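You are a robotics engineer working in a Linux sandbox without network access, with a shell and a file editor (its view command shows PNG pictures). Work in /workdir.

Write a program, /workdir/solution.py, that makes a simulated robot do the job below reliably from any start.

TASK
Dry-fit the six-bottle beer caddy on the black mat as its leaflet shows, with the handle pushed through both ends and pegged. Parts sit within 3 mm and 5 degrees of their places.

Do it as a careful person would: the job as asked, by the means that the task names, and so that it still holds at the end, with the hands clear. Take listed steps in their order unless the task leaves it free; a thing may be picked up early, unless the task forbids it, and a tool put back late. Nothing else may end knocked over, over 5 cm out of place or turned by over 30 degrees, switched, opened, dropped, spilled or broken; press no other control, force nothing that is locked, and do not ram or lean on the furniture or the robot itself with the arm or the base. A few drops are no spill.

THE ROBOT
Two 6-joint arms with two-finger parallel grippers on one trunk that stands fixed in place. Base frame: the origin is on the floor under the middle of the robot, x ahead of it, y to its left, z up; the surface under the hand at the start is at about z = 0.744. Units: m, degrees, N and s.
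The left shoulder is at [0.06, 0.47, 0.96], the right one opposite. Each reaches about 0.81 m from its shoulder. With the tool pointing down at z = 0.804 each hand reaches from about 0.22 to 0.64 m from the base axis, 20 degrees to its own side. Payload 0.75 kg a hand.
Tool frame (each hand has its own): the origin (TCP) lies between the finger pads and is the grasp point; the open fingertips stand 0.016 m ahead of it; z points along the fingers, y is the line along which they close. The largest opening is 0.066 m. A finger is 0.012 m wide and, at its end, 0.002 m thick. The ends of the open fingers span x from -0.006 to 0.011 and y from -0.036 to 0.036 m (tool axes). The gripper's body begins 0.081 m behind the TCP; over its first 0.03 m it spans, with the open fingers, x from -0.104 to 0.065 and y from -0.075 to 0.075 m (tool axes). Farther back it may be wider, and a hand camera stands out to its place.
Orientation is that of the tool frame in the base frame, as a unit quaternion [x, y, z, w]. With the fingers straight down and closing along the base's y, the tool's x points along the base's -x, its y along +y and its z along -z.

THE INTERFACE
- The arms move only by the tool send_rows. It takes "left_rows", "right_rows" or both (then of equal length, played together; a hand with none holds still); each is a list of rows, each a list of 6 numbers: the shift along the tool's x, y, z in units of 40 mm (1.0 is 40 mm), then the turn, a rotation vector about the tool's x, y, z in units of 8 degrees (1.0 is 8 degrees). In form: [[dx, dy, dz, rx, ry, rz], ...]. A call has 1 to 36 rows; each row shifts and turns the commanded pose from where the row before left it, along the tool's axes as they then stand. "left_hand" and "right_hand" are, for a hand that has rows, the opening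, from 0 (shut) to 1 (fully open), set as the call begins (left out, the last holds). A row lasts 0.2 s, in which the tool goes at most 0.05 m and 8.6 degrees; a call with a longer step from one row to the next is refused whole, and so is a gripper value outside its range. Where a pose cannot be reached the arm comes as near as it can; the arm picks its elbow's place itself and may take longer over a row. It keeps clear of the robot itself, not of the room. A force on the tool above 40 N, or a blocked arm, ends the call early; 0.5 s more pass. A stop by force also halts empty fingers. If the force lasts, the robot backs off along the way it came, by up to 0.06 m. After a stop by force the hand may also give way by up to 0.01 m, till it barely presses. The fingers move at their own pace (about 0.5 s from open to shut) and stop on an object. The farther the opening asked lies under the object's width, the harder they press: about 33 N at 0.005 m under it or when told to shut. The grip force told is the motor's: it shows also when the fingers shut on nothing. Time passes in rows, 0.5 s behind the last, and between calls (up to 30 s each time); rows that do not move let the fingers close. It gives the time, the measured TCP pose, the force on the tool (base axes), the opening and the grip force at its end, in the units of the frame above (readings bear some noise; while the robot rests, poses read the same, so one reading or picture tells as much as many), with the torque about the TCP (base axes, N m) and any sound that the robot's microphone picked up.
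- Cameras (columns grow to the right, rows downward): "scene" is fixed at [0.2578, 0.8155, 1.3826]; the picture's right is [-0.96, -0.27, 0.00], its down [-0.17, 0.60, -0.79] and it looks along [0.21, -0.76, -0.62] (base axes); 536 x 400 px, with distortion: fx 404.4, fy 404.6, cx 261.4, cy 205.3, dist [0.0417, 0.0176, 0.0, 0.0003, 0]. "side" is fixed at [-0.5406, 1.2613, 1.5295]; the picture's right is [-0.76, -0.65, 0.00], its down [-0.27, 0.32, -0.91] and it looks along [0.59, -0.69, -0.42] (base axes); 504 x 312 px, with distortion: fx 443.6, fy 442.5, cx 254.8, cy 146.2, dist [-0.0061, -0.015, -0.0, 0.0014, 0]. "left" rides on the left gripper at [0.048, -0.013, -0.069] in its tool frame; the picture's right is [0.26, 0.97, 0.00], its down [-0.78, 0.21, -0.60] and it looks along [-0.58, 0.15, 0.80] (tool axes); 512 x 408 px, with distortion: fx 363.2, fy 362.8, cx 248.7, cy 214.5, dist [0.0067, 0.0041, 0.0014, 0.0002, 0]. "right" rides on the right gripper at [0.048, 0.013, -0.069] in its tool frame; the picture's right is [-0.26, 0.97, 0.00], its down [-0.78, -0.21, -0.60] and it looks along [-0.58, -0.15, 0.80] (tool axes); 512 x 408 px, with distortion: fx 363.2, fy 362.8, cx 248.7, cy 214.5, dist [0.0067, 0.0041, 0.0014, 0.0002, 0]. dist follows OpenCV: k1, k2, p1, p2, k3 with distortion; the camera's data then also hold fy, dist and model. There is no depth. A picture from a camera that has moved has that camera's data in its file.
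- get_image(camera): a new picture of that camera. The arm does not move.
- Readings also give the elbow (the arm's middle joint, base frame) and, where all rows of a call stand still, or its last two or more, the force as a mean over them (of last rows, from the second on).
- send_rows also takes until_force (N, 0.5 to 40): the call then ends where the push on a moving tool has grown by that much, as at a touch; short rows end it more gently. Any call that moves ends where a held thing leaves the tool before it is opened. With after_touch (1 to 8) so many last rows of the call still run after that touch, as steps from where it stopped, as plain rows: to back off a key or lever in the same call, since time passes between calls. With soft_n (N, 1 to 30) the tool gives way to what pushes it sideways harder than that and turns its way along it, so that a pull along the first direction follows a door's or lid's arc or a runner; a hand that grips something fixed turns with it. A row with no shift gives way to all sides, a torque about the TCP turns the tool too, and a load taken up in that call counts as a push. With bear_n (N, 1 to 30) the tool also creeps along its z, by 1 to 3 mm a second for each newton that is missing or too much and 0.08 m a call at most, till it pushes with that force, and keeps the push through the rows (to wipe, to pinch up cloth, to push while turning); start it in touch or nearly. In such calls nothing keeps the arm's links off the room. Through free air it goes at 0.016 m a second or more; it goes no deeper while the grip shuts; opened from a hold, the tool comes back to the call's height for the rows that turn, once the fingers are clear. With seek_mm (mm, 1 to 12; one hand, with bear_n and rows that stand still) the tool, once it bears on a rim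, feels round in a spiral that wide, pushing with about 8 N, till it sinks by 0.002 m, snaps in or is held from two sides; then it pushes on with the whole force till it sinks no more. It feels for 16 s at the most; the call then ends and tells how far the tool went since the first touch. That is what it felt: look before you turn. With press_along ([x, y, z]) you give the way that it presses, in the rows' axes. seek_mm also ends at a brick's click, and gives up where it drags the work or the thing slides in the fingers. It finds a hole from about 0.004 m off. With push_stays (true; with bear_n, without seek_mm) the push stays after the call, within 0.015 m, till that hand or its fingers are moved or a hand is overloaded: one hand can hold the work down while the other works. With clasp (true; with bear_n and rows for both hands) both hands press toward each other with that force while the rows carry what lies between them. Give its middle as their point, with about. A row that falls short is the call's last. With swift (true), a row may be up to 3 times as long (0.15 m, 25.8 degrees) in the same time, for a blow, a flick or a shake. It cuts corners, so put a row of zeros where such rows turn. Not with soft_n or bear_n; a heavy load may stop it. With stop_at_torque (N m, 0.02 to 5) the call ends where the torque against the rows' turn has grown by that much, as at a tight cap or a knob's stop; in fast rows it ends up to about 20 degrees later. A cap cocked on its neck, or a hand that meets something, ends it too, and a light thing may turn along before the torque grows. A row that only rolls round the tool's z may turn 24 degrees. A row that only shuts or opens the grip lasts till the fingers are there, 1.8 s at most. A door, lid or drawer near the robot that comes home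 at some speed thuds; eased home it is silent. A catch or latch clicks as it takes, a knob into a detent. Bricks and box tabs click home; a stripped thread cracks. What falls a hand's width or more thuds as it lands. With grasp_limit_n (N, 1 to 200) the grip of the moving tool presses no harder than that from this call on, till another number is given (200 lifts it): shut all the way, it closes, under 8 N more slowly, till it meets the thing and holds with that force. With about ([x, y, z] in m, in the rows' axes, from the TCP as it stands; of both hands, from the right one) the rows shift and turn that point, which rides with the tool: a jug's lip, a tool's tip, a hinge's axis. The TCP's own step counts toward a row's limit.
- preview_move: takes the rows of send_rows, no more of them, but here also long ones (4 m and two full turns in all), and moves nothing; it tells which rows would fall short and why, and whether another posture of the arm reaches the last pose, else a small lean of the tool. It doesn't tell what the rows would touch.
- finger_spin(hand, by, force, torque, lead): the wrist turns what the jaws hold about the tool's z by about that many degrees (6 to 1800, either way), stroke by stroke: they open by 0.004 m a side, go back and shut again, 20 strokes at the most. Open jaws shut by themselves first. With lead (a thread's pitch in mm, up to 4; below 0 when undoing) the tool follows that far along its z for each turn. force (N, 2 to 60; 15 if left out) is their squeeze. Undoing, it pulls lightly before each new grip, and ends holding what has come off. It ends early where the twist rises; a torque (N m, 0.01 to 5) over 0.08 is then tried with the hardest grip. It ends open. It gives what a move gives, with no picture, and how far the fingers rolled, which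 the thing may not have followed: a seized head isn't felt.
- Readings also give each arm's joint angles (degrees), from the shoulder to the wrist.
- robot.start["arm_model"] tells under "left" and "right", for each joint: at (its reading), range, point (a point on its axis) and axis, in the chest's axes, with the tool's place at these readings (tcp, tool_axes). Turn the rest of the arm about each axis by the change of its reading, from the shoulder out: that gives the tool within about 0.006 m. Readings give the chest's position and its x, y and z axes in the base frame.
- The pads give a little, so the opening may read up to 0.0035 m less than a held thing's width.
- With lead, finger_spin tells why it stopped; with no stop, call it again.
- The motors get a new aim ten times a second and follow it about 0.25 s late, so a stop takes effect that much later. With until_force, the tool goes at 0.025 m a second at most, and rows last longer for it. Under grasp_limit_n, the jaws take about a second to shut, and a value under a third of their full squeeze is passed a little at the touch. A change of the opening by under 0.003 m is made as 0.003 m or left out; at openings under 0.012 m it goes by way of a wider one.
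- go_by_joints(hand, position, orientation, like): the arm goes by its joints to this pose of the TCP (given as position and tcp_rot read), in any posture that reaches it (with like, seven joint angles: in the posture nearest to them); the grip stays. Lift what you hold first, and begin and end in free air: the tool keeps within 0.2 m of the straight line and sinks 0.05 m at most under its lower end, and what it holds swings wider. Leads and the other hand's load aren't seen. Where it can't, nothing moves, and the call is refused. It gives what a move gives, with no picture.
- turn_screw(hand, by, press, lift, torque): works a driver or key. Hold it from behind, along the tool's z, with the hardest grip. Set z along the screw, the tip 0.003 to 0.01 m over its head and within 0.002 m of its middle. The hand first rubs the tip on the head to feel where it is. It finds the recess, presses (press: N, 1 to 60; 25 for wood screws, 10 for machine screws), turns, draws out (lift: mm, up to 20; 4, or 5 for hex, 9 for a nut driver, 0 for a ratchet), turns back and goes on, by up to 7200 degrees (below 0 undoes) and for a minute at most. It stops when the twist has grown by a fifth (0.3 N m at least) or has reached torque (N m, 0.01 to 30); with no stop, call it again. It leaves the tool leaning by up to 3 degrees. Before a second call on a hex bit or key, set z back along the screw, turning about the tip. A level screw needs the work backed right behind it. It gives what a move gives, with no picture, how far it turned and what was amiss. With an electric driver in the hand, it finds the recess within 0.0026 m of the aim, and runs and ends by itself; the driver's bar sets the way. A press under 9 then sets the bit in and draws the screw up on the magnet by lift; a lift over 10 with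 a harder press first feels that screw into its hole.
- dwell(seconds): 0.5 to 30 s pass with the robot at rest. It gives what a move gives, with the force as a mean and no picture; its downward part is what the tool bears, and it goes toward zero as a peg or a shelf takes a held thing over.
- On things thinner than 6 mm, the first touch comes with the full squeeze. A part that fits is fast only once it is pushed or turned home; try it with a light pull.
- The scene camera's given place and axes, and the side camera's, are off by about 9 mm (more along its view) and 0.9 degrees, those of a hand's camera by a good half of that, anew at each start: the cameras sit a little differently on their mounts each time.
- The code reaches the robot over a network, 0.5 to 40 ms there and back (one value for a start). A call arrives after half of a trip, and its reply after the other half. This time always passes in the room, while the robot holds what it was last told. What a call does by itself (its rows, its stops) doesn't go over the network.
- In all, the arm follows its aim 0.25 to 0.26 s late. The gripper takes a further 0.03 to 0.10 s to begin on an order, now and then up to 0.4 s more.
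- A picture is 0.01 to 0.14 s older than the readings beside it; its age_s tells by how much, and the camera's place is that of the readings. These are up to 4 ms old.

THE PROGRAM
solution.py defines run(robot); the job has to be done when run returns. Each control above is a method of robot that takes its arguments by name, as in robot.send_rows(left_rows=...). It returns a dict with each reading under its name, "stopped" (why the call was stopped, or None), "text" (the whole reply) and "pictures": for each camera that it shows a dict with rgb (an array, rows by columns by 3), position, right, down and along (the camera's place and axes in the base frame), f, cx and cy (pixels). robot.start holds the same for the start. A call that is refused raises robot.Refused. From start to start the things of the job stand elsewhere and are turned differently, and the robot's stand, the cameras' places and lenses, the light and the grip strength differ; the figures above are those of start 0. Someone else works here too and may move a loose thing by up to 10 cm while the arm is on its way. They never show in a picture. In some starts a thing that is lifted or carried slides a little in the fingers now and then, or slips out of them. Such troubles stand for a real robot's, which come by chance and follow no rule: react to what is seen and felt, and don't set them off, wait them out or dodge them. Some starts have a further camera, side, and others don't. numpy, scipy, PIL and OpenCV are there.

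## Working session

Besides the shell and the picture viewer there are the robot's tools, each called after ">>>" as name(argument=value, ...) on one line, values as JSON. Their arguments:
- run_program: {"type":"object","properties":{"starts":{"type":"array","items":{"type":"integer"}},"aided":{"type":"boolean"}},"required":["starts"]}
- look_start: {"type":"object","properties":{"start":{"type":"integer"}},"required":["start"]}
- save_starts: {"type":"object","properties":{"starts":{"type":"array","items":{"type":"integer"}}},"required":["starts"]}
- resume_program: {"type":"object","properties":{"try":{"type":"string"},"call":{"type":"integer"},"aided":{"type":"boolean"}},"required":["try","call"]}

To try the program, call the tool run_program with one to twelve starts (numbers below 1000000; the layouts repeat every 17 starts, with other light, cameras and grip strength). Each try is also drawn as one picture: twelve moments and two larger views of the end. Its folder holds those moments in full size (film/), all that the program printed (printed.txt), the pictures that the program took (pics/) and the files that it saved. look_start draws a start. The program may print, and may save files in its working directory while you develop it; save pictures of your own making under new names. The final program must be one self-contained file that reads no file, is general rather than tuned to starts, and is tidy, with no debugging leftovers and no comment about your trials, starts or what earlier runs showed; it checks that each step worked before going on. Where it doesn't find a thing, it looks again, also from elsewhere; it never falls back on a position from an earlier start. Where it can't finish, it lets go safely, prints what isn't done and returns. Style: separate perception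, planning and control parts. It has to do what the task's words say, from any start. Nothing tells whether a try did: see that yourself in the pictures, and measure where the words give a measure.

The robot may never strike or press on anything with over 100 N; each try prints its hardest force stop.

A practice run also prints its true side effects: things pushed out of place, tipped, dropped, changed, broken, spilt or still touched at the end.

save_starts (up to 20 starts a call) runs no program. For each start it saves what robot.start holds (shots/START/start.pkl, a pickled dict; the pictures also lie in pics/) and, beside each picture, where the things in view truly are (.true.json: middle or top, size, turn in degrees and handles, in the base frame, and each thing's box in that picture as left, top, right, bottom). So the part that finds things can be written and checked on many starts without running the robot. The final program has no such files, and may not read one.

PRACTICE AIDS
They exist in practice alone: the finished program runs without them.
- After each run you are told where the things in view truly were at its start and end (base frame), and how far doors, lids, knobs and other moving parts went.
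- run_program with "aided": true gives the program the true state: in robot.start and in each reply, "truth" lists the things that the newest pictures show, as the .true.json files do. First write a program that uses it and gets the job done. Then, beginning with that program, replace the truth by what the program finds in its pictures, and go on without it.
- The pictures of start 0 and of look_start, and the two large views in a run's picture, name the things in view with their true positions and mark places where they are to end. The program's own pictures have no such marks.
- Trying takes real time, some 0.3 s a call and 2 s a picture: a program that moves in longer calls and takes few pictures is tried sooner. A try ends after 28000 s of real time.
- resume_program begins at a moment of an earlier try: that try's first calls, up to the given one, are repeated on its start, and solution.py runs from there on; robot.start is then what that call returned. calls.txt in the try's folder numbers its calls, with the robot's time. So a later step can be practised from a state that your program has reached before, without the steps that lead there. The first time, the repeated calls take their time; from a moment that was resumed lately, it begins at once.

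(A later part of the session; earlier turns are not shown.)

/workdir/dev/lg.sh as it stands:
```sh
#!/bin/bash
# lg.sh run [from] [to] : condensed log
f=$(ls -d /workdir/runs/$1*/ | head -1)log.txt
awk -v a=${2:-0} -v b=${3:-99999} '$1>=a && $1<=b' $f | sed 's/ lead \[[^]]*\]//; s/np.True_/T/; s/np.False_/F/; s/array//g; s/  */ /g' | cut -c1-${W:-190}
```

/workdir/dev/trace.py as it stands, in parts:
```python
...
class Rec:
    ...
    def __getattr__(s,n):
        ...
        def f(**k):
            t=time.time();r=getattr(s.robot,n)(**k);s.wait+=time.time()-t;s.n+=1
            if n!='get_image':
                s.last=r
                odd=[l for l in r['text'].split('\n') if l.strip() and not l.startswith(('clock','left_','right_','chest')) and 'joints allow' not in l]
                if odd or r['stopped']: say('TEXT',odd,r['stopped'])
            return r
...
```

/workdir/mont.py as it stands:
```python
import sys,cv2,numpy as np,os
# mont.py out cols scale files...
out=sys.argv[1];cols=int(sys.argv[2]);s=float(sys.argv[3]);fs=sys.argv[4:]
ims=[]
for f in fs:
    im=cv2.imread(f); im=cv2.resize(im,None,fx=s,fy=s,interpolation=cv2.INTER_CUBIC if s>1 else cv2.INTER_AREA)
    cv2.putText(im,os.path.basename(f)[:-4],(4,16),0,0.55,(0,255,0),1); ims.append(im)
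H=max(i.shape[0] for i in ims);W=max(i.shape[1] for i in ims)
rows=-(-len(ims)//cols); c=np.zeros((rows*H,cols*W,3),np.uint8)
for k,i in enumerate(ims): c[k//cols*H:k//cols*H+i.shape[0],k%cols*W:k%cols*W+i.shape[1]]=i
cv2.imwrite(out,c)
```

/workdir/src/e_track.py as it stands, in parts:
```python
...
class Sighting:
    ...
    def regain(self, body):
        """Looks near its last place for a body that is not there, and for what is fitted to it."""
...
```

```bash
cd /workdir && W=200 dev/lg.sh 020_start13 | grep "TROUBLE\| fit \|remainder\|adopt\|take [a-z]\|seek\|CHECK\|TEXT\|regain.*True" | sed -n 1,200p | cut -c1-170
```

```text
 0 3 CHECKPOINT 0 survey 0
 12 16 regain -> ('handle0', True)
 12 16 seek pale_slat3
 17 40 regain -> ('pale_slat1', True)
 17 40 regain -> ('pale_slat2', True)
 17 40 seek -> (False, '[537. 440. 748.] x[-0.95 0.3 -0. ] z[-0.3 -0.95 0.05]')
 17 40 seek peg0
 19 48 regain -> ('pale_slat0', True)
 19 53 seek -> (False, '[578. 331. 769.] x[ 0.49 -0.87 -0.01] z[-0.01 -0.02 1. ]')
 19 53 seek peg1
 22 66 seek -> (False, '[591. 214. 772.] x[-0.82 -0.57 -0.02] z[-0.01 -0.02 1. ]')
 22 66 CHECKPOINT 1 set_floor 22
 22 67 take floor0 right c[125. 0. -3.] tilt 38 head -4 q[ 45. 48. 81. -52. 36. 88.] cost 162.9
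 38 76 take floor0 left c[-125. 0. -3.] tilt 37 head -3 q[ 43. 50. 77. -48. 31. 76.] cost 160.7
 55 85 take floor0 right c[125. 0. -3.] tilt 38 head -5 q[ 44. 49. 79. -50. 37. 87.] cost 163.1
 72 95 take floor0 left c[-125. 0. -3.] tilt 37 head -5 q[ 42. 50. 76. -46. 31. 73.] cost 160.8
 90 107 CHECKPOINT 2 end panel 90
 90 107 take end_panel0 right c[ 0. 0. 130.] tilt 68 head -1 q[ 30. 15. 136. -138. 44. -21.] cost 0.0
 99 113 fit end_panel0 fitting 0.0 right c[ -0. -0. 130.] tilt 68 head -4 q[ 52. 39. 90. -93. 50. -57.] cost 0.0
 108 121 remainder -> -0.6 of 4.0 astray 0.5 off [ 0.2 -0.3 -0.5 -0.5 0.1 0.1]
 110 123 remainder -> 2.4 of 4.0 astray 0.7 off [ 0.2 -0.5 2.4 -0.9 0.3 -0.1]
 113 124 fit -> (([ 0.2, -0.6, -0.3, 0.2, -0.1, -0. ]), 'floor', ([-0.6, -0.8, 0.6, 0.1, -0. , -3.1]))
 113 124 adopt -> ('end_panel0', T, '0.7 mm 0.2 deg')
 113 124 CHECKPOINT 3 end panel 113
 113 125 take end_panel1 right c[ 0. -0. 190.] tilt 23 head -1 q[ 12. 6. 105. -6. 48. 16.] cost 0.0
 118 129 regain -> ('end_panel1', True)
 122 132 take end_panel1 left c[ 0. 0. 130.] tilt 75 head -97 q[ 50. 19. 100. 99. 45. 61.] cost 0.0
 132 139 fit end_panel1 fitting 0.0 left c[ -1. -0. 130.] tilt 76 head -4 q[ 49. 41. 93. -113. 49. -43.] cost 0.0
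 144 149 remainder -> 6.7 of 4.0 astray 2.0 off [ 1.2 -1.4 6.8 0.2 -0.1 -0.5]
 153 154 remainder -> 4.7 of 4.0 astray 2.0 off [ 1.2 1.3 4.6 1. -0.1 -0.5]
 162 158 remainder -> 6.9 of 4.0 astray 2.6 off [ 1.8 -1.3 7. -0.4 -0.2 -0.2]
 172 164 remainder -> 3.9 of 4.0 astray 2.0 off [ 0.9 1.7 3.8 0.4 -0.3 -0.1]
 174 165 remainder -> 1.8 of 4.0 astray 1.3 off [ 0.5 1.2 1.8 -0. -0.2 -0.1]
 177 166 fit -> (([-0. , 0.6, -0.1, -0. , -0. , 0.1]), 'floor', ([-0.3, -1. , 0.5, 0.2, 0. , -2.9]))
 177 166 adopt -> ('end_panel1', T, '0.6 mm 0.1 deg')
 177 166 CHECKPOINT 4 long divider 177
 177 167 take long_divider0 right c[-12. 0. 66.] tilt 23 head -90 q[ 42. 19. 116. -19. 62. 144.] cost 0.0
 184 171 fit long_divider0 fitting 1.9 right c[-12. -0. 65.] tilt 29 head 48 q[ 45. 56. 48. 2. 46. -46.] cost 2.0
 197 184 remainder -> 1.2 of 5.0 astray 1.4 off [0.7 1.6 0.7 0.2 0.2 0.1]
 204 187 fit -> (([ 0.7, 0.1, -0. , -0.3, 0.2, 0. ]), 'floor', ([-0.4, -1.3, 0.5, 0.2, 0. , -2.9]))
 204 187 adopt -> ('long_divider0', T, '0.7 mm 0.4 deg')
 204 187 CHECKPOINT 5 short divider 204
 204 188 take short_divider0 right c[-40. 0. 61.] tilt 38 head -1 q[ 44. 26. 114. -67. 28. -77.] cost 0.0
 213 192 fit short_divider0 fitting 0.0 right c[-40. 0. 60.] tilt 38 head -4 q[ 54. 51. 63. -41. 52. -100.] cost 0.0
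 221 200 remainder -> 1.2 of 6.0 astray 1.0 off [ 0.9 0.7 1.2 0.3 -0.2 0.1]
 223 202 remainder -> 1.8 of 4.0 astray 0.8 off [-0.7 0.2 1.8 0.7 0.3 -0.2]
 226 203 fit -> (([ 1.3, -0.4, -0.6, -0.2, -0.4, -0.2]), 'floor', ([-0.2, -1.4, 0.5, 0.3, 0. , -3.3]))
 226 203 adopt -> ('short_divider0', T, '1.4 mm 0.5 deg')
 226 203 CHECKPOINT 6 short divider 226
 226 204 take short_divider1 right c[-57. 0. 61.] tilt 53 head -1 q[ 43. 24. 132. -116. 38. 152.] cost 0.0
 233 208 fit short_divider1 fitting 0.0 right c[-56. 0. 61.] tilt 53 head -4 q[ 62. 65. 40. -56. 62. 89.] cost 2.8
 245 217 remainder -> 2.4 of 6.0 astray 2.8 off [ 0.3 2.9 2.4 0.5 -0.1 0. ]
 247 220 remainder -> 3.0 of 4.0 astray 2.0 off [-0.4 1. 3. 0.1 -1.1 -0.1]
 250 222 fit -> (([ 2.1, 0.8, -0.9, 0.2, -0.3, -0.6]), 'floor', ([-0. , -1.4, 0.5, 0.3, 0. , -3.3]))
 250 222 adopt -> ('short_divider1', T, '2.4 mm 0.7 deg')
 250 222 CHECKPOINT 7 pale slat 250
 250 222 take pale_slat0 left c[0. 0. 7.] tilt 8 head 177 q[27. 34. 97. 4. 56. 23.] cost 0.5
 252 224 regain -> ('peg1', True)
 262 230 take pale_slat0 right c[125. -0. -9.] tilt 34 head 74 q[54. 16. 65. 12. 67. -9.] cost 10.0
 271 235 fit pale_slat0 fitting 4.5 right c[125. -0. -7.] tilt 67 head 86 q[14. 58. 55. 74. 65. 74.] cost 9.1
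 283 246 remainder -> 2.7 of 4.0 astray 0.6 off [ 0.6 0.3 1.9 0.2 -0.4 -0. ]
 286 248 fit -> (([-0.3, -0.5, 0.8, 0.4, 0.2, 0.3]), 'floor', ([ 0.1, -1.3, 0.6, 0.3, 0.1, -3.3]))
 286 248 adopt -> ('pale_slat0', T, '1.0 mm 0.5 deg')
 286 248 CHECKPOINT 8 pale slat 286
 286 249 take pale_slat1 left c[0. 0. 7.] tilt 22 head 179 q[ 20. 39. 90. 7. 72. -165.] cost 2.7
 293 254 fit pale_slat1 fitting 1.5 left c[-1. 0. 7.] tilt 23 head -93 q[ 43. 56. 46. 19. 64. -58.] cost 1.5
 299 260 regain -> ('top_rail1', True)
 300 260 regain -> ('top_rail1', True)
 306 265 remainder -> 0.8 of 4.0 astray 3.0 off [-1.6 2.1 -0.1 -0.1 0.4 0.2]
 308 267 remainder -> 1.3 of 4.0 astray 1.1 off [ 0.4 0.8 1.1 -0. 0.1 0.1]
 311 269 fit -> (([-2.6, 0.1, 0.3, 1.6, 0. , 0.1]), 'floor', ([ 0.4, -1.3, 0.5, 0.3, 0.1, -3.1]))
 311 269 adopt -> ('pale_slat1', T, '2.6 mm 1.6 deg')
 311 269 CHECKPOINT 9 red slat 311
 311 269 take red_slat0 left c[ 0. -0. 0.] tilt 8 head -0 q[ 41. 34. 99. -8. 42. -135.] cost 0.2
 320 275 take red_slat0 right c[-125. 0. 9.] tilt 34 head 40 q[ 66. 2. 88. -16. 60. 5.] cost 8.1
 328 281 fit red_slat0 fitting 2.7 right c[-125. 0. 9.] tilt 66 head 86 q[ 15. 58. 53. 73. 65. -104.] cost 7.6
 340 293 remainder -> 9.9 of 4.0 astray 3.8 off [-0.1 -2.5 4.9 -0.1 2.6 0.7]
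 348 300 remainder -> -1.3 of 4.0 astray 1.6 off [-0. -1.3 -2.3 0.1 0.5 -0.1]
 351 302 fit -> (([-0.2, -0.4, -0.2, 0.1, 0.2, 0.3]), 'floor', ([ 0.5, -0. , 0.5, 0.3, 0.1, -2.9]))
 351 302 adopt -> ('red_slat0', T, '0.5 mm 0.3 deg')
 351 302 CHECKPOINT 10 red slat 351
 351 303 take red_slat1 left c[0. 0. 7.] tilt 22 head 179 q[ 29. 44. 79. 11. 76. -156.] cost 0.0
 359 309 fit red_slat1 fitting 0.0 left c[-1. 0. 6.] tilt 22 head -93 q[ 43. 57. 45. 19. 65. -57.] cost 0.4
 367 318 regain -> ('red_slat1', True)
 373 323 remainder -> 2.8 of 4.0 astray 2.6 off [-0.4 1.6 -0.6 -0.5 -1.8 0.4]
 375 325 remainder -> 12.2 of 4.0 astray 4.4 off [2.7 0.7 8.7 0.5 1.8 0. ]
 376 326 TEXT ['stops so far: 1, the hardest at 40 N', 'stopped in row 7 (left hand): the force on the tool passed its limit at 40 N (the readings are from after the stop
 376 326 send TROUBLE the left arm was stopped: stopped in row 7 (left hand): the force on the tool passed its limit at 40 N (the readings are from after the stop); the c
 376 326 glide TROUBLE the left arm was stopped: stopped in row 7 (left hand): the force on the tool passed its limit at 40 N (the readings are from after the stop); the 
 377 327 TEXT ['stops so far: 2, the hardest at 40 N', 'stopped in row 3 (left hand): the force on the tool passed its limit at 40 N (the readings are from after the stop
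 377 327 send TROUBLE the left arm was stopped: stopped in row 3 (left hand): the force on the tool passed its limit at 40 N (the readings are from after the stop); the c
 377 327 glide TROUBLE the left arm was stopped: stopped in row 3 (left hand): the force on the tool passed its limit at 40 N (the readings are from after the stop); the 
 377 327 back_out TROUBLE the left arm was stopped: stopped in row 3 (left hand): the force on the tool passed its limit at 40 N (the readings are from after the stop); t
 377 327 fit TROUBLE the left arm was stopped: stopped in row 3 (left hand): the force on the tool passed its limit at 40 N (the readings are from after the stop); the co
 378 328 fit red_slat1 fitting 2.7 left c[1. 1. 4.] tilt 26 head -100 q[ 42. 55. 41. 24. 71. -59.] cost 2.9
 379 329 TEXT ['stops so far: 2, the hardest at 40 N'] None
 380 330 regain -> ('end_panel0', True)
 381 331 TEXT ['stops so far: 2, the hardest at 40 N'] None
 384 333 TEXT ['stops so far: 2, the hardest at 40 N'] None
 385 333 TEXT ['stops so far: 2, the hardest at 40 N'] None
 386 334 TEXT ['stops so far: 2, the hardest at 40 N'] None
 387 334 TEXT ['stops so far: 2, the hardest at 40 N'] None
 388 336 TEXT ['stops so far: 2, the hardest at 40 N'] None
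 389 337 remainder -> 12.8 of 4.0 astray 3.7 off [ 1.3 3.4 10.7 1.1 -1.1 0.1]
 390 338 TEXT ['stops so far: 2, the hardest at 40 N'] None
 392 340 TEXT ['stops so far: 2, the hardest at 40 N'] None
 394 341 TEXT ['stops so far: 2, the hardest at 40 N'] None
 395 341 TEXT ['stops so far: 2, the hardest at 40 N'] None
 396 341 TEXT ['stops so far: 2, the hardest at 40 N'] None
 397 341 TEXT ['stops so far: 2, the hardest at 40 N'] None
 398 344 TEXT ['stops so far: 2, the hardest at 40 N'] None
 399 345 remainder -> 13.2 of 4.0 astray 4.5 off [ 0.5 4.4 11.4 1. -0.9 0.1]
 400 345 TEXT ['stops so far: 2, the hardest at 40 N'] None
 401 347 TEXT ['stops so far: 2, the hardest at 40 N'] None
 403 348 TEXT ['stops so far: 2, the hardest at 40 N'] None
 404 348 TEXT ['stops so far: 2, the hardest at 40 N'] None
 405 349 TEXT ['stops so far: 2, the hardest at 40 N'] None
 406 349 TEXT ['stops so far: 2, the hardest at 40 N'] None
 407 349 TEXT ['stops so far: 2, the hardest at 40 N'] None
 408 352 TEXT ['stops so far: 2, the hardest at 40 N'] None
 409 353 remainder -> 10.7 of 4.0 astray 3.0 off [ 0.2 2.7 9.1 0.7 -0.8 0.2]
 410 353 TEXT ['stops so far: 2, the hardest at 40 N'] None
 412 355 TEXT ['stops so far: 2, the hardest at 40 N'] None
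 414 356 TEXT ['stops so far: 2, the hardest at 40 N'] None
 415 356 TEXT ['stops so far: 2, the hardest at 40 N'] None
 416 357 TEXT ['stops so far: 2, the hardest at 40 N'] None
 417 357 TEXT ['stops so far: 2, the hardest at 40 N'] None
 418 359 TEXT ['stops so far: 2, the hardest at 40 N'] None
 419 360 remainder -> 12.2 of 4.0 astray 3.1 off [ 0.6 2.6 10.9 0.8 -0.7 -0.2]
 420 361 TEXT ['stops so far: 2, the hardest at 40 N'] None
 421 361 TEXT ['stops so far: 2, the hardest at 40 N'] None
 421 361 fit TROUBLE the red slat does not go in
 422 362 fit red_slat1 fitting 2.7 left c[1. 1. 8.] tilt 25 head -99 q[ 42. 55. 41. 22. 72. -57.] cost 2.7
 423 362 TEXT ['stops so far: 2, the hardest at 40 N'] None
 425 364 TEXT ['stops so far: 2, the hardest at 40 N'] None
 427 365 TEXT ['stops so far: 2, the hardest at 40 N'] None
 428 366 TEXT ['stops so far: 2, the hardest at 40 N'] None
 429 366 TEXT ['stops so far: 2, the hardest at 40 N'] None
 430 366 TEXT ['stops so far: 2, the hardest at 40 N'] None
 431 368 TEXT ['stops so far: 2, the hardest at 40 N'] None
 432 369 remainder -> 14.2 of 4.0 astray 4.1 off [-0.1 4.1 11.7 0.7 -1.3 -0. ]
 433 370 TEXT ['stops so far: 2, the hardest at 40 N'] None
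 435 372 TEXT ['stops so far: 2, the hardest at 40 N'] None
 437 373 TEXT ['stops so far: 2, the hardest at 40 N'] None
 438 373 TEXT ['stops so far: 2, the hardest at 40 N'] None
 439 373 TEXT ['stops so far: 2, the hardest at 40 N'] None
 440 374 TEXT ['stops so far: 2, the hardest at 40 N'] None
 441 376 TEXT ['stops so far: 2, the hardest at 40 N'] None
 442 377 remainder -> 14.2 of 4.0 astray 4.5 off [ 0.3 4.4 12. 1.1 -1.1 0.2]
 443 377 TEXT ['stops so far: 2, the hardest at 40 N'] None
 445 379 TEXT ['stops so far: 2, the hardest at 40 N'] None
 446 379 TEXT ['stops so far: 2, the hardest at 40 N'] None
 447 380 TEXT ['stops so far: 2, the hardest at 40 N'] None
 448 380 TEXT ['stops so far: 2, the hardest at 40 N'] None
 449 380 TEXT ['stops so far: 2, the hardest at 40 N'] None
 450 383 TEXT ['stops so far: 2, the hardest at 40 N'] None
 451 384 remainder -> 14.4 of 4.0 astray 3.1 off [-0. 3. 12.5 1.1 -1. 0.2]
 452 384 TEXT ['stops so far: 2, the hardest at 40 N'] None
 454 386 TEXT ['stops so far: 2, the hardest at 40 N'] None
 455 387 TEXT ['stops so far: 2, the hardest at 40 N'] None
 456 387 TEXT ['stops so far: 2, the hardest at 40 N'] None
 457 387 TEXT ['stops so far: 2, the hardest at 40 N'] None
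 458 387 TEXT ['stops so far: 2, the hardest at 40 N'] None
 459 389 TEXT ['stops so far: 2, the hardest at 40 N'] None
 460 390 remainder -> 13.7 of 4.0 astray 1.9 off [-0.7 1.8 12.1 1. -0.8 0. ]
 461 391 TEXT ['stops so far: 2, the hardest at 40 N'] None
 462 391 TEXT ['stops so far: 2, the hardest at 40 N'] None
 462 391 fit TROUBLE the red slat does not go in
 463 392 fit red_slat1 fitting 0.0 left c[2. 1. 8.] tilt 26 head -98 q[ 42. 57. 46. 24. 64. -61.] cost 2.0
 464 393 TEXT ['stops so far: 2, the hardest at 40 N'] None
 465 393 TEXT ['stops so far: 2, the hardest at 40 N'] None
 467 395 TEXT ['stops so far: 2, the hardest at 40 N'] None
 469 398 TEXT ['stops so far: 2, the hardest at 40 N'] None
 470 398 remainder -> 2.0 of 4.0 astray 1.5 off [ 0.7 1.1 1.2 -0.2 -0.4 0.1]
 471 400 TEXT ['stops so far: 2, the hardest at 40 N'] None
 472 400 remainder -> 2.5 of 4.0 astray 0.9 off [-0.3 0.1 1.1 -0.2 0.7 0.3]
 473 401 TEXT ['stops so far: 2, the hardest at 40 N'] None
 474 401 TEXT ['stops so far: 2, the hardest at 40 N'] None
 475 402 fit -> (([ 1. , 0.1, -0.4, 1.1, -0.1, -0. ]), 'floor', ([-0.8, -1.6, 0.5, 0.3, 0.1, -3.3]))
 475 402 adopt -> ('red_slat1', T, '1.1 mm 1.1 deg')
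 475 402 CHECKPOINT 11 pale slat 475
 475 403 take pale_slat2 left c[0. 0. 0.] tilt 7 head 175 q[ 17. 31. 106. 2. 51. 14.] cost 0.0
 476 403 TEXT ['stops so far: 2, the hardest at 40 N'] None
 477 404 TEXT ['stops so far: 2, the hardest at 40 N'] None
 479 405 TEXT ['stops so far: 2, the hardest at 40 N'] None
 481 406 TEXT ['stops so far: 2, the hardest at 40 N'] None
 482 406 TEXT ['stops so far: 2, the hardest at 40 N'] None
 483 407 TEXT ['stops so far: 2, the hardest at 40 N'] None
 484 408 TEXT ['stops so far: 2, the hardest at 40 N'] None
 484 408 take pale_slat2 right c[-125. 0. 9.] tilt 45 head 78 q[ 50. 23. 57. 22. 61. -45.] cost 8.7
 485 409 TEXT ['stops so far: 2, the hardest at 40 N'] None
 487 411 TEXT ['stops so far: 2, the hardest at 40 N'] None
 489 412 TEXT ['stops so far: 2, the hardest at 40 N'] None
 490 413 TEXT ['stops so far: 2, the hardest at 40 N'] None
 491 413 TEXT ['stops so far: 2, the hardest at 40 N'] None
 492 413 TEXT ['stops so far: 2, the hardest at 40 N'] None
 493 413 TEXT ['stops so far: 2, the hardest at 40 N'] None
 494 414 TEXT ['stops so far: 2, the hardest at 40 N'] None
 494 414 fit pale_slat2 fitting 0.0 right c[-125. -0. 8.] tilt 75 head 86 q[ 14. 63. 54. 85. 67. -114.] cost 7.9
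 495 415 TEXT ['stops so far: 2, the hardest at 40 N'] None
```

View /workdir/runs/020_start13/film.png

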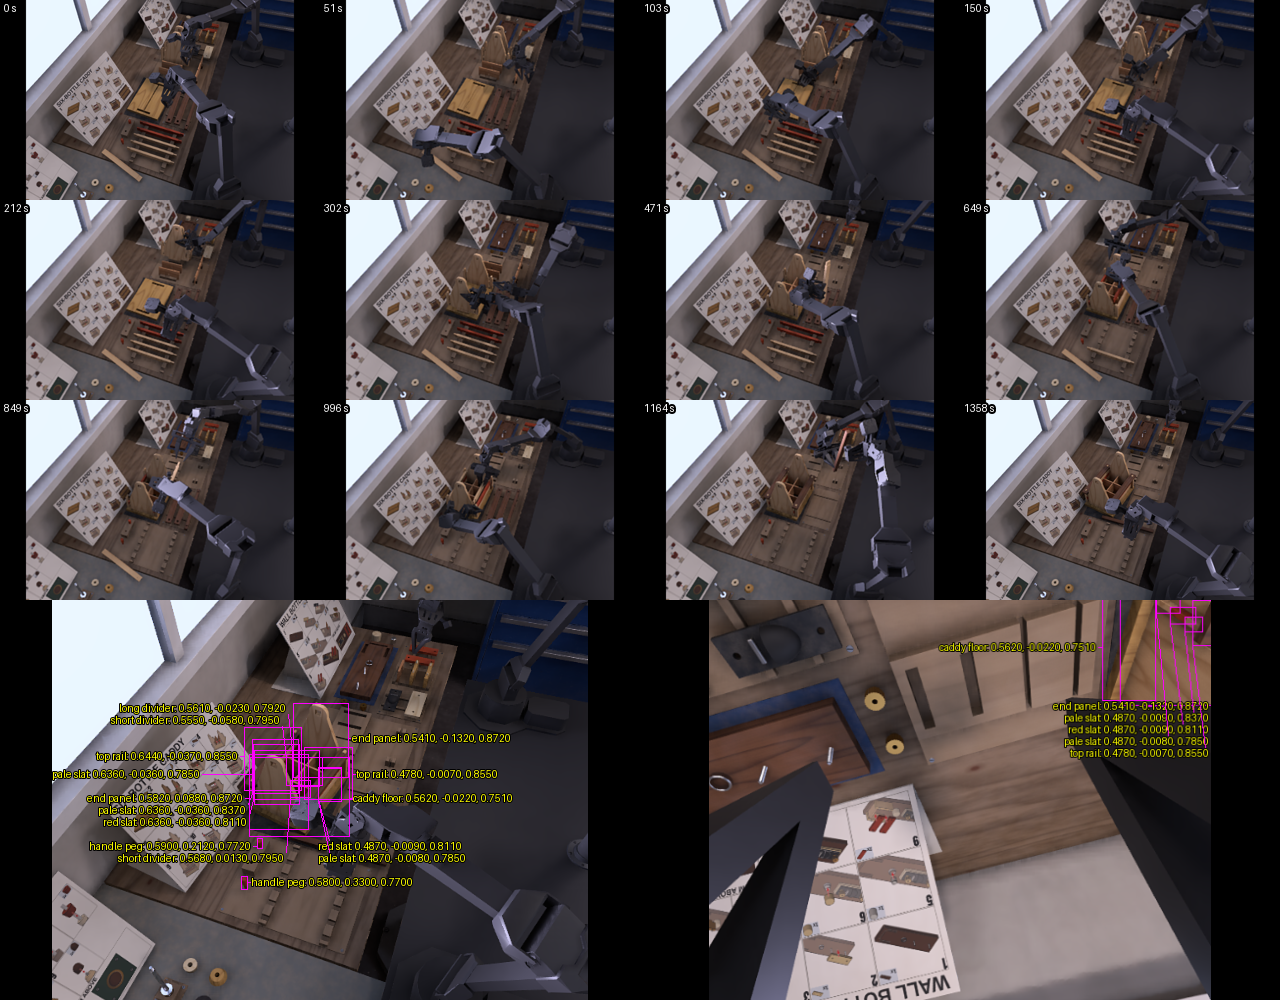

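```bash
cd /workdir && sed -i "s/and 'joints allow' not in l\]/and 'joints allow' not in l and 'stops so far' not in l]/" dev/trace.py && cat > dev/k.sh <<'E'
#!/bin/bash
# k.sh run [from] [to] : key lines of the log
W=${W:-150} /workdir/dev/lg.sh $1 $2 $3 | grep -v "TEXT ..stops so far[^,]*, the hardest at [0-9]* N.. None\|glide TROUBLE\|send TROUBLE" | grep "TROUBLE\| fit \|remainder\|adopt\|take [a-z]\|seek\|CHECK\|TEXT\|regain.*True\|END" | sed "s/remainder ->/rem/; s/fitting /f/; s/ of [0-9.]* astray/ a/; s/^ *\([0-9]*\) *[0-9]* */\1 /"
E
chmod +x dev/k.sh; dev/k.sh 020_start13 494
```

```text
494 fit pale_slat2 f0.0 right c[-125. -0. 8.] tilt 75 head 86 q[ 14. 63. 54. 85. 67. -114.] cost 7.9
503 rem 5.7 a 0.3 off [-0. -0.1 4.8 0.6 0.5 0.1]
506 regain -> ('end_panel0', True)
512 rem 18.0 a 2.9 off [-3.2 0.6 14.5 0.3 1.8 -0.3]
520 rem 4.6 a 1.0 off [ 0.2 0.3 4. 0.6 -0.4 -0.4]
526 rem 4.9 a 1.1 off [ 0.4 -0.8 4.6 0.6 0.2 0.1]
528 fit TROUBLE the pale slat does not go in
529 fit pale_slat2 f1.0 right c[124. -0. 9.] tilt 72 head 85 q[ 14. 59. 56. 81. 66. -110.] cost 5.9
536 rem 0.7 a 0.2 off [ 0.1 -0.2 0.5 0.1 -0.1 0. ]
539 fit -> (([-0. , 0.7, -0.4, 0.9, -0.3, -0.1]), 'floor', ([-0.6, -1.1, 0.5, 0.3, 0.1, -3.3]))
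539 adopt -> ('pale_slat2', T, '0.8 mm 0.9 deg')
539 CHECKPOINT 12 pale slat 539
539 take pale_slat3 left c[-95. 0. -0.] tilt 9 head -41 q[ 4. 55. 58. 7. 59. -17.] cost 4.9
541 regain -> ('pale_slat3', True)
547 take pale_slat3 right c[0. 0. 7.] tilt 30 head 62 q[48. 11. 83. 8. 56. 52.] cost 0.1
558 fit pale_slat3 f0.0 right c[-1. 0. 7.] tilt 22 head 85 q[ 44. 53. 47. 16. 64. -47.] cost 0.0
565 regain -> ('handle0', True)
568 rem 6.9 a 3.1 off [ 1.4 2.6 4.6 0.6 1.1 -0.2]
577 rem 0.8 a 3.4 off [ 1.6 2.4 0.8 0.4 -0. -0.3]
579 rem 1.7 a 2.3 off [ 2.1 0.7 1.3 -0. -0.2 -0.2]
582 fit -> (([-2.3, 0.1, 0.5, 1. , 0.2, 0.1]), 'floor', ([-0.4, -1.6, 0.5, 0.3, 0.1, -3.3]))
582 adopt -> ('pale_slat3', T, '2.3 mm 1.0 deg')
582 CHECKPOINT 13 top rail 582
582 take top_rail0 right c[-126. 0. 0.] tilt 52 head 91 q[ 28. 41. 109. 90. 45. -141.] cost 3.1
585 regain -> ('handle0', True)
592 fit top_rail0 f0.0 right c[-125. -0. 1.] tilt 53 head 85 q[ 17. 60. 44. 55. 65. -89.] cost 7.3
599 regain -> ('top_rail0', True)
605 rem 20.7 a 5.6 off [-0.4 4.2 14.1 0.7 3.3 -0.7]
617 rem 1.9 a 0.4 off [-0.4 -0. 1.6 0.3 -0.1 0.2]
624 rem 5.0 a 0.3 off [-0.2 0.1 4.1 0.4 0.5 0.1]
632 rem 2.7 a 0.4 off [-0.3 -0. 2.5 -0. 0.1 -0.1]
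635 regain -> ('top_rail0', True)
635 fit -> (([ 0.4, -1.1, -0.6, -0.3, 0.1, -0.9]), 'floor', ([ 1. , -1.7, 0.5, 0.4, 0.1, -3.8]))
635 adopt -> ('top_rail0', T, '1.3 mm 0.9 deg')
635 CHECKPOINT 14 top rail 635
635 take top_rail1 right c[-40. 0. -0.] tilt 7 head 85 q[ 54. 43. 83. 5. 48. 142.] cost 0.9
645 fit top_rail1 f0.0 right c[-40. 0. -1.] tilt 7 head 82 q[ 45. 51. 46. 4. 77. 139.] cost 1.2
656 rem 1.4 a 1.5 off [-0.5 0.7 1.2 -0. 0.1 0.3]
663 rem 1.7 a 1.2 off [-0.7 0.6 1.2 0.1 0.3 0.2]
666 fit -> (([-0.8, 0.1, 0.4, -0. , 0.1, 0.1]), 'floor', ([ 0.3, -3.7, 0.5, 0.4, 0.1, -4.4]))
666 adopt -> ('top_rail1', T, '0.9 mm 0.1 deg')
666 CHECKPOINT 15 handle 666
666 take handle0 right c[-50. 0. 0.] tilt 1 head -166 q[ 57. 34. 100. 1. 48. -33.] cost 0.1
677 take handle0 left c[138. 0. 0.] tilt 64 head -52 q[ 69. 1. 78. -24. 40. 28.] cost 0.8
679 approach TROUBLE the handle is not where it was
679 take TROUBLE the handle is not where it was
681 take handle0 left c[138. 0. 0.] tilt 51 head -58 q[ 52. -7. 79. 6. 57. -13.] cost 0.8
691 take TROUBLE the fingers missed the handle
693 take handle0 left c[138. 0. 0.] tilt 49 head -64 q[60. 13. 61. 4. 57. -8.] cost 0.8
696 approach TROUBLE the handle is not where it was
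696 take TROUBLE the handle is not where it was
699 take handle0 left c[138. 0. 0.] tilt 50 head -88 q[ 49. 19. 45. 30. 76. -44.] cost 0.8
701 approach TROUBLE the handle is not where it was
701 take TROUBLE the handle is not where it was
703 take handle0 left c[138. 0. 0.] tilt 47 head -104 q[ 38. 10. 73. 43. 78. -45.] cost 0.8
705 approach TROUBLE the handle is not where it was
705 take TROUBLE the handle is not where it was
707 take handle0 left c[138. 0. 0.] tilt 62 head -61 q[62. 4. 73. -2. 42. 2.] cost 0.8
709 approach TROUBLE the handle is not where it was
709 take TROUBLE the handle is not where it was
712 take handle0 left c[138. 0. 0.] tilt 42 head -44 q[ 72. 16. 54. -19. 72. 11.] cost 0.8
720 fit handle0 f0.0 left c[139. -0. 1.] tilt 52 head -95 q[18. 43. 54. 53. 75. 92.] cost 0.8
731 rem 1.2 a 1.9 off [-1.2 0.3 1.1 0.3 -0.1 -0.1]
733 rem 61.3 a 48.0 off [-60.6 31.4 -10.8 0.7 1.3 4.9]
736 rem 35.5 a 25.3 off [-35.3 18.3 2.6 1.8 0.3 2.3]
739 rem 33.5 a 23.7 off [-33.3 16.8 1.5 1.5 0.2 2.3]
742 rem 33.2 a 23.9 off [-33. 17.3 1.1 1.6 0.3 2.2]
744 fit TROUBLE the handle does not go in
745 fit handle0 f0.0 left c[-138. -0. -3.] tilt 52 head -96 q[18. 43. 53. 53. 76. 92.] cost 0.8
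749 regain -> ('floor0', True)
752 regain -> ('floor0', True)
756 regain -> ('peg1', True)
756 line_up TROUBLE the handle or the caddy is not seen where it should be
757 fit TROUBLE the handle or the caddy is not seen where it should be
760 take handle0 right c[138. 0. 0.] tilt 59 head 80 q[ 37. 16. 55. 40. 65. -34.] cost 0.8
762 approach TROUBLE the handle is not where it was
762 take TROUBLE the handle is not where it was
764 take handle0 right c[138. 0. 0.] tilt 68 head 91 q[ 38. -10. 87. 56. 62. -68.] cost 0.8
766 approach TROUBLE the handle is not where it was
766 take TROUBLE the handle is not where it was
769 TEXT ['heard: thud', 'stops so far: 2, the hardest at 40 N'] None
774 END floor0 [ 15.7 6.2 -0.1 -0.3 -0.3 -11.4] trust [3. 3.]
774 END end_panel0 [-0.2 0. 0. 0.2 -0. -0. ] trust [3. 3.]
774 END end_panel1 [ 0. -0.2 0.2 1. -0.3 0.3] trust [3. 3.]
774 END long_divider0 [-0.5 0.2 -0. 0.6 -0. 0. ] trust [3. 2.68]
774 END short_divider0 [ 1.5 0.1 0.1 -0.8 0.1 -0.2] trust [3. 3.]
774 END short_divider1 [ 0.4 1. 0.2 0.3 -0.1 -0.9] trust [3. 3.]
774 END red_slat0 [ 0.2 0.7 0.1 0.2 -0.1 -0.1] trust [3. 3.]
774 END red_slat1 [-0.6 -0.2 0.8 -0.4 -0. -0.1] trust [2.94 3. ]
774 END pale_slat0 [ 0.6 0.8 0.1 -0.1 -0.1 -0. ] trust [3. 3.]
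774 END pale_slat1 [-0.6 0.1 0.7 0.8 -0. -0.2] trust [3. 3.]
774 END pale_slat2 [-0. 0.3 0.1 2.1 -0.1 -0.1] trust [3. 2.68]
774 END pale_slat3 [-0.8 -0.3 0.7 0.2 0.1 0.1] trust [2.87 2.29]
774 END top_rail0 [-0.4 0.5 -0.1 0. -0. 0.1] trust [3. 2.06]
774 END top_rail1 [-1.6 0.3 1.1 1. 0.4 -0. ] trust [0.02 0.1 ]
```

```bash
cd /workdir && W=230 dev/lg.sh 020_start13 720 736 | grep -v "stops so far" | cut -c1-230; ls runs/020_start13/ov | awk -F_ '$1>=676 && $1<=736' | tr '\n' ' '; python3 mont.py v/a.jpg 3 0.6 $(ls runs/020_start13/ov/07{2,3}*_{left,right}.jpg | sort | head -6)
```

```text
 720 619 glide -> right err [ 0.1 0.2 -0.7] 0.3 F [-6. -4. 2.] w 46.1
 720 619 plan -> [('left', 0.8)]
 720 619 fit handle0 fitting 0.0 left c[139. -0. 1.] tilt 52 head -95 q[18. 43. 54. 53. 75. 92.] cost 0.8
 721 621 travel -> 3 corners q[-13. 47. 46. 50. 102. 76.] left err [-3. -0.4 -3.4] 0.9 F [0. 1. 0.] w 16.9
 721 621 line_up 
 721 621 best -> right promise 2.53
 722 623 travel -> 3 corners q[ 45. 54. 29. -5. 47. -71.] right err [ 0. -0.2 -1.3] 0.4 F [-18. -19. -2.] w 65.9
 723 624 look -> right end_panel1 1201/0.50 long_divider0 148/0.72 top_rail0 252/0.63 handle0 115/0.47 | inhand [-1.8 0.1 0.3 -0.5 -0. -0.1]
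 724 624 glide -> left err [ 2.3 1.5 -0.1] 0.6 F [28. 7. -0.] w 16.9
 725 625 look -> right end_panel1 1193/0.52 long_divider0 137/0.71 top_rail0 252/0.61 handle0 83/0.65 | inhand [-1.7 0.1 0.1 -0.4 -0. 0. ]
 726 626 regain -> ('handle0', False)
 726 626 look -> left handle0 739/0.05! | inhand [-2.5 0.1 1. -0.5 -0.1 0. ]
 726 626 settle [ 2.1 -2. 3.5 0. -0.5 0.1]
 729 627 settle -> (True, ([-1. , -0.2, 0.2, 0.3, -0.1, -0.2]))
 729 627 line_up -> doubt 2.99
 729 627 stroke 
 730 628 glide -> left err [0. 0.8 0.9] 0.2 F [25. 6. 0.] w 16.9
 731 629 look -> right end_panel1 1112/0.55 long_divider0 127/0.64 top_rail0 253/0.59 handle0 183/0.54 | inhand [-2.1 0.2 1.5 -0.7 -0.1 -0.2]
 731 629 remainder -> 1.2 of 4.0 astray 1.9 off [-1.2 0.3 1.1 0.3 -0.1 -0.1]
 731 629 stroke -> True
 731 629 stroke 
 732 636 glide -> left err [23.8 58.2 -7.5] 5.1 F [-24. 17. -1.] w 16.9
 733 637 regain -> ('handle0', False)
 733 637 regain -> ('end_panel1', False)
 733 637 regain -> ('floor0', False)
 733 637 look -> right end_panel1 742/-0.00! handle0 774/0.00! | inhand [-2.1 0.2 1.5 -0.7 -0.1 -0.2]
 733 637 remainder -> 61.3 of 8.0 astray 48.0 off [-60.6 31.4 -10.8 0.7 1.3 4.9]
 733 637 stroke -> False
 734 642 glide -> left err [ 1.7 -0.3 2. ] 0.5 F [-20. -5. -1.] w 16.9
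 734 642 stroke 
 735 646 glide -> left err [15. 34. 3.3] 3.0 F [-22. 13. 0.] w 17.1
 736 647 regain -> ('handle0', False)
 736 647 regain -> ('end_panel1', False)
 736 647 regain -> ('floor0', False)
 736 647 look -> right end_panel1 760/0.03! top_rail0 192/0.14! handle0 641/-0.02! | inhand [-2.1 0.2 1.5 -0.7 -0.1 -0.2]
 736 647 remainder -> 35.5 of 8.0 astray 25.3 off [-35.3 18.3 2.6 1.8 0.3 2.3]
 736 647 stroke -> False
0679_left.jpg 0679_regain.jpg 0680_right.jpg 0683_left.jpg 0685_left.jpg 0685_regain.jpg 0692_right.jpg 0696_left.jpg 0696_regain.jpg 0697_right.jpg 0701_left.jpg 0701_regain.jpg 0702_right.jpg 0705_left.jpg 0705_regain.jpg 0706_right.jpg 0709_left.jpg 0709_regain.jpg 0710_right.jpg 0714_left.jpg 0716_left.jpg 0716_regain.jpg 0723_right.jpg 0725_right.jpg 0726_left.jpg 0726_regain.jpg 0731_right.jpg 0733_regain.jpg 0733_right.jpg 0736_regain.jpg 0736_right.jpg ls: cannot access 'runs/020_start13/ov/073*_left.jpg': No such file or directory
```

View /workdir/v/a.jpg

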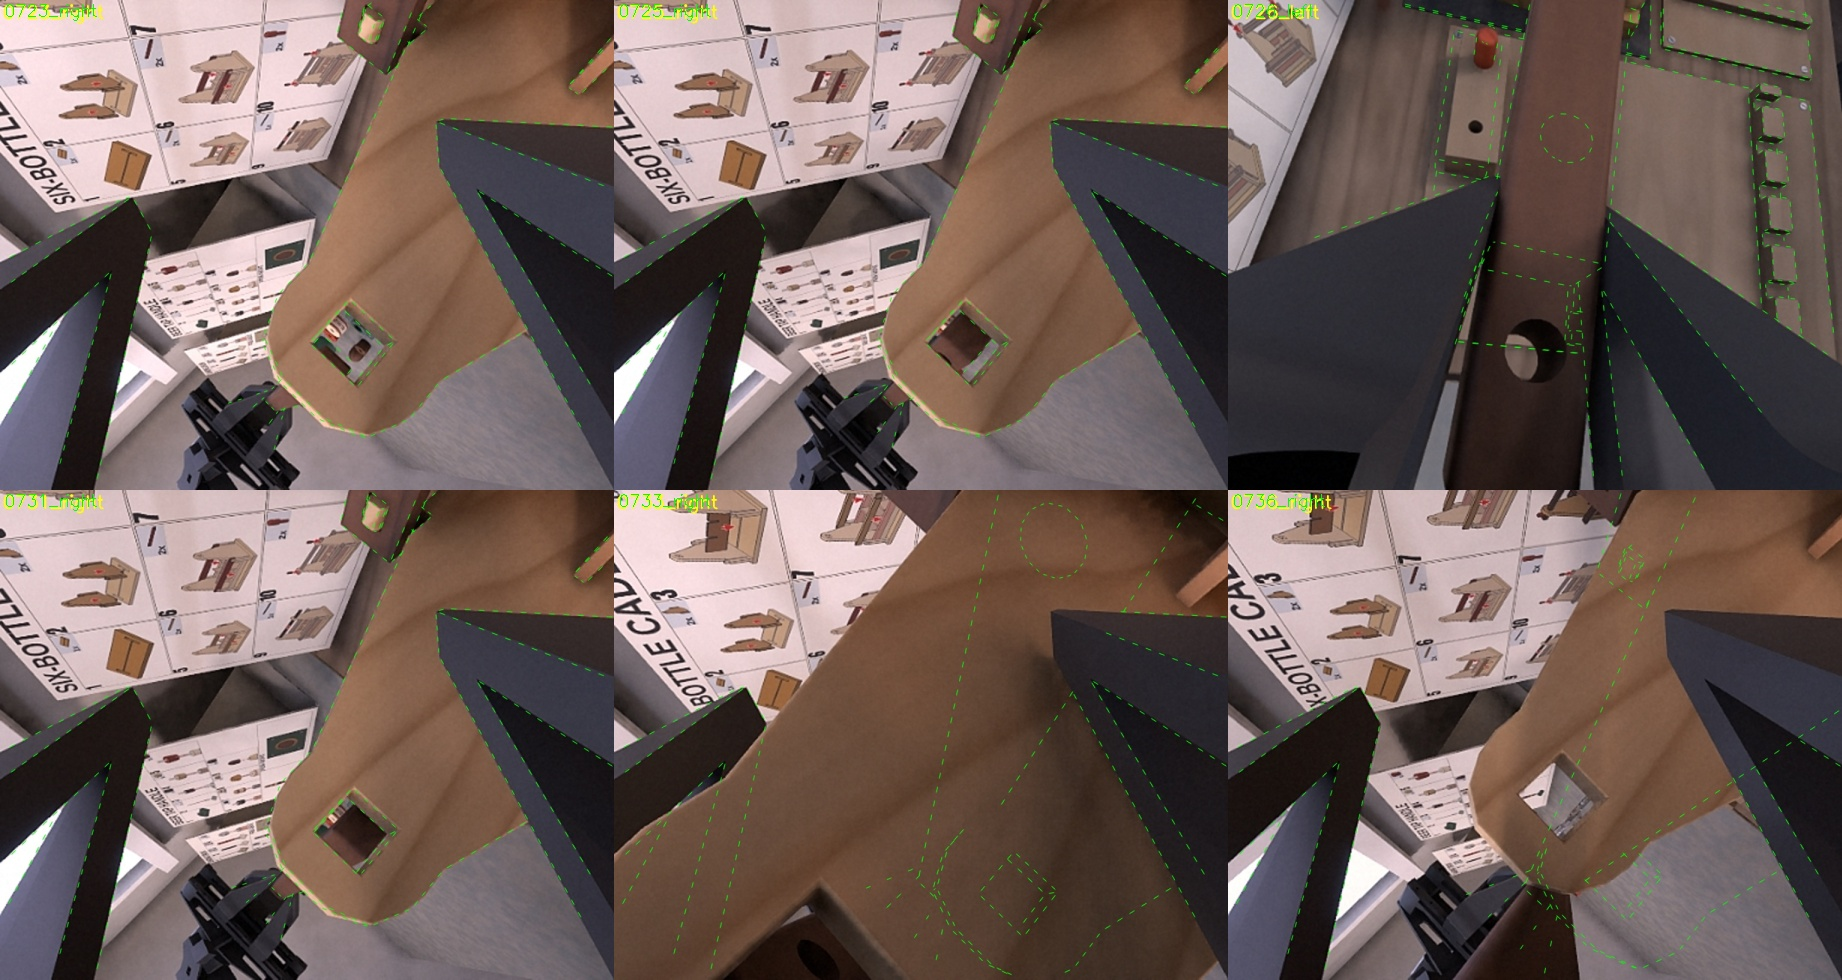

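```bash
cd /workdir && W=260 dev/lg.sh 020_start13 359 390 | grep -v "stops so far\|best ->" | cut -c1-260 | sed 's/^ *\([0-9]*\) *[0-9]* */\1 /' | grep -v "TROUBLE"; python3 mont.py v/a.jpg 3 0.6 $(ls runs/020_start13/ov/*_{left,right}.jpg | sort | awk -F/ '{split($4,a,"_"); if (a[1]+0>=362 && a[1]+0<=389) print}' | head -9)
```

```text
359 glide -> left err [-0.3 -0.1 0.7] 0.4 F [ 5. -3. -8.] w 10.9
359 plan -> [('left', 0.4)]
359 fit red_slat1 fitting 0.0 left c[-1. 0. 6.] tilt 22 head -93 q[ 43. 57. 45. 19. 65. -57.] cost 0.4
360 travel -> 4 corners q[ 43. 53. 35. 18. 78. -53.] left err [0.3 0.9 1.4] 0.3 F [1. 0. 5.] w 10.9
360 line_up 
363 travel -> 5 corners q[ 84. 56. 52. -88. 81. -129.] right err [-0.3 -1.1 0.3] 0.3 F [-1. -2. 4.] w 65.9
364 look -> right floor0 651/0.48 end_panel0 653/0.60 end_panel1 476/0.63 long_divider0 474/0.52 short_divider0 233/0.50 short_divider1 227/0.49 red_slat0 143/0.45 red_slat1 1050/0.60 pale_slat0 151/0.39 pale_slat1 619/0.73 top_rail0 613/0.48 top_rail1 82
365 glide -> left err [-0.1 -0.9 0.9] 0.3 F [ 4. -3. 4.] w 10.9
366 look -> right floor0 664/0.54 end_panel0 604/0.61 end_panel1 480/0.66 long_divider0 129/0.46 short_divider0 201/0.59 short_divider1 168/0.54 red_slat1 1006/0.65 pale_slat1 621/0.71 top_rail0 621/0.46 top_rail1 83/0.80 peg1 87/0.46 | inhand [-0.4 -0.2 
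367 regain -> ('red_slat1', True)
367 look -> left floor0 143/0.64 end_panel0 576/0.59 long_divider0 560/0.68 short_divider0 361/0.77 red_slat0 185/0.61 red_slat1 683/0.60 pale_slat0 115/0.47 pale_slat1 299/0.51 top_rail0 451/0.63 top_rail1 421/0.51 | inhand [ 0.3 0.9 3.6 3.8 -2.5 -0.4]
367 settle [ 1.2 3.4 -9.9 -2.6 -2.8 -1.2]
371 settle -> (False, ([ 0.2, 0.9, 2.4, -1.9, -0.6, -0.3]))
371 line_up -> doubt 8.80
371 stroke 
372 glide -> left err [1.2 1.8 1.6] 0.6 F [-6. 6. 2.] w 10.9
373 look -> right floor0 612/0.57 end_panel0 644/0.64 end_panel1 819/0.72 long_divider0 305/0.47 short_divider0 103/0.47 short_divider1 202/0.56 red_slat0 252/0.55 red_slat1 882/0.60 pale_slat0 107/0.54 pale_slat1 621/0.69 top_rail0 628/0.56 top_rail1 83/
373 remainder -> 2.8 of 4.0 astray 2.6 off [-0.4 1.6 -0.6 -0.5 -1.8 0.4]
373 stroke -> True
373 stroke 
374 glide -> left err [ 0.1 -4. 8.7] 0.9 F [ 1. -2. 6.] w 11.1
375 look -> right floor0 513/0.64 end_panel0 624/0.65 end_panel1 474/0.64 long_divider0 108/0.43 short_divider1 72/0.56 red_slat0 66/0.63 red_slat1 682/0.67 pale_slat1 421/0.50 top_rail0 629/0.53 top_rail1 83/0.85 peg1 88/0.51 | inhand [ 0.5 0.8 2.7 3.4 -
375 remainder -> 12.2 of 4.0 astray 4.4 off [2.7 0.7 8.7 0.5 1.8 0. ]
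375 stroke -> False
376 back_out 
377 recover 
378 look -> left floor0 239/0.82 long_divider0 235/0.60 short_divider0 330/0.67 short_divider1 83/0.68 red_slat1 692/0.62 pale_slat1 155/0.47 top_rail0 617/0.54 top_rail1 491/0.61 | inhand [ 0.1 0.9 3.1 3.1 -5.2 0.5]
378 plan -> [('left', 2.9)]
378 fit red_slat1 fitting 2.7 left c[1. 1. 4.] tilt 26 head -100 q[ 42. 55. 41. 24. 71. -59.] cost 2.9
379 travel -> 2 corners q[ 42. 55. 32. 23. 79. -55.] left err [2.1 0.2 7. ] 0.7 F [ 2. -0. -8.] w 10.9
379 line_up 
380 regain -> ('end_panel0', True)
380 look -> right floor0 648/0.57 end_panel0 659/0.64 end_panel1 502/0.61 long_divider0 472/0.52 short_divider0 267/0.56 short_divider1 253/0.56 red_slat0 142/0.32 red_slat1 1053/0.60 pale_slat0 172/0.44 pale_slat1 622/0.71 top_rail0 630/0.49 top_rail1 83
381 glide -> left err [ 3.6 -0.4 12.2] 1.5 F [-13. 11. -2.] w 10.9
382 look -> right floor0 649/0.56 end_panel0 714/0.58 end_panel1 502/0.62 long_divider0 472/0.51 short_divider0 234/0.52 short_divider1 243/0.58 red_slat0 133/0.34 red_slat1 1034/0.57 pale_slat0 162/0.45 pale_slat1 622/0.72 top_rail0 618/0.54 top_rail1 83
383 look -> left floor0 83/0.83 end_panel0 639/0.56 long_divider0 602/0.72 short_divider0 386/0.73 red_slat0 234/0.66 red_slat1 666/0.31 pale_slat0 113/0.46 pale_slat1 188/0.71 top_rail0 450/0.60 top_rail1 411/0.51 | inhand [-1.3 0.4 -0.6 2. -3. 0. ]
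383 settle [ -0.9 -4.6 -13.6 -0.3 1. -0.1]
387 settle -> (False, ([ -1.7, -4.5, -13.8, 0.3, 0.5, -0.1]))
387 line_up -> doubt 1.84
387 stroke 
388 glide -> left err [ 2.9 -1.4 12.1] 1.4 F [-19. 17. -1.] w 10.9
389 look -> right floor0 637/0.54 end_panel0 589/0.63 end_panel1 516/0.66 short_divider0 145/0.49 short_divider1 195/0.53 red_slat0 226/0.58 red_slat1 919/0.65 pale_slat1 628/0.71 top_rail0 596/0.52 top_rail1 83/0.81 peg1 88/0.43 | inhand [-1.3 0.4 -0.9 1
389 remainder -> 12.8 of 4.0 astray 3.7 off [ 1.3 3.4 10.7 1.1 -1.1 0.1]
389 stroke -> False
390 glide -> left err [ 1.8 -0.2 9.1] 1.2 F [-18. 15. -6.] w 10.9
390 line_up 
```

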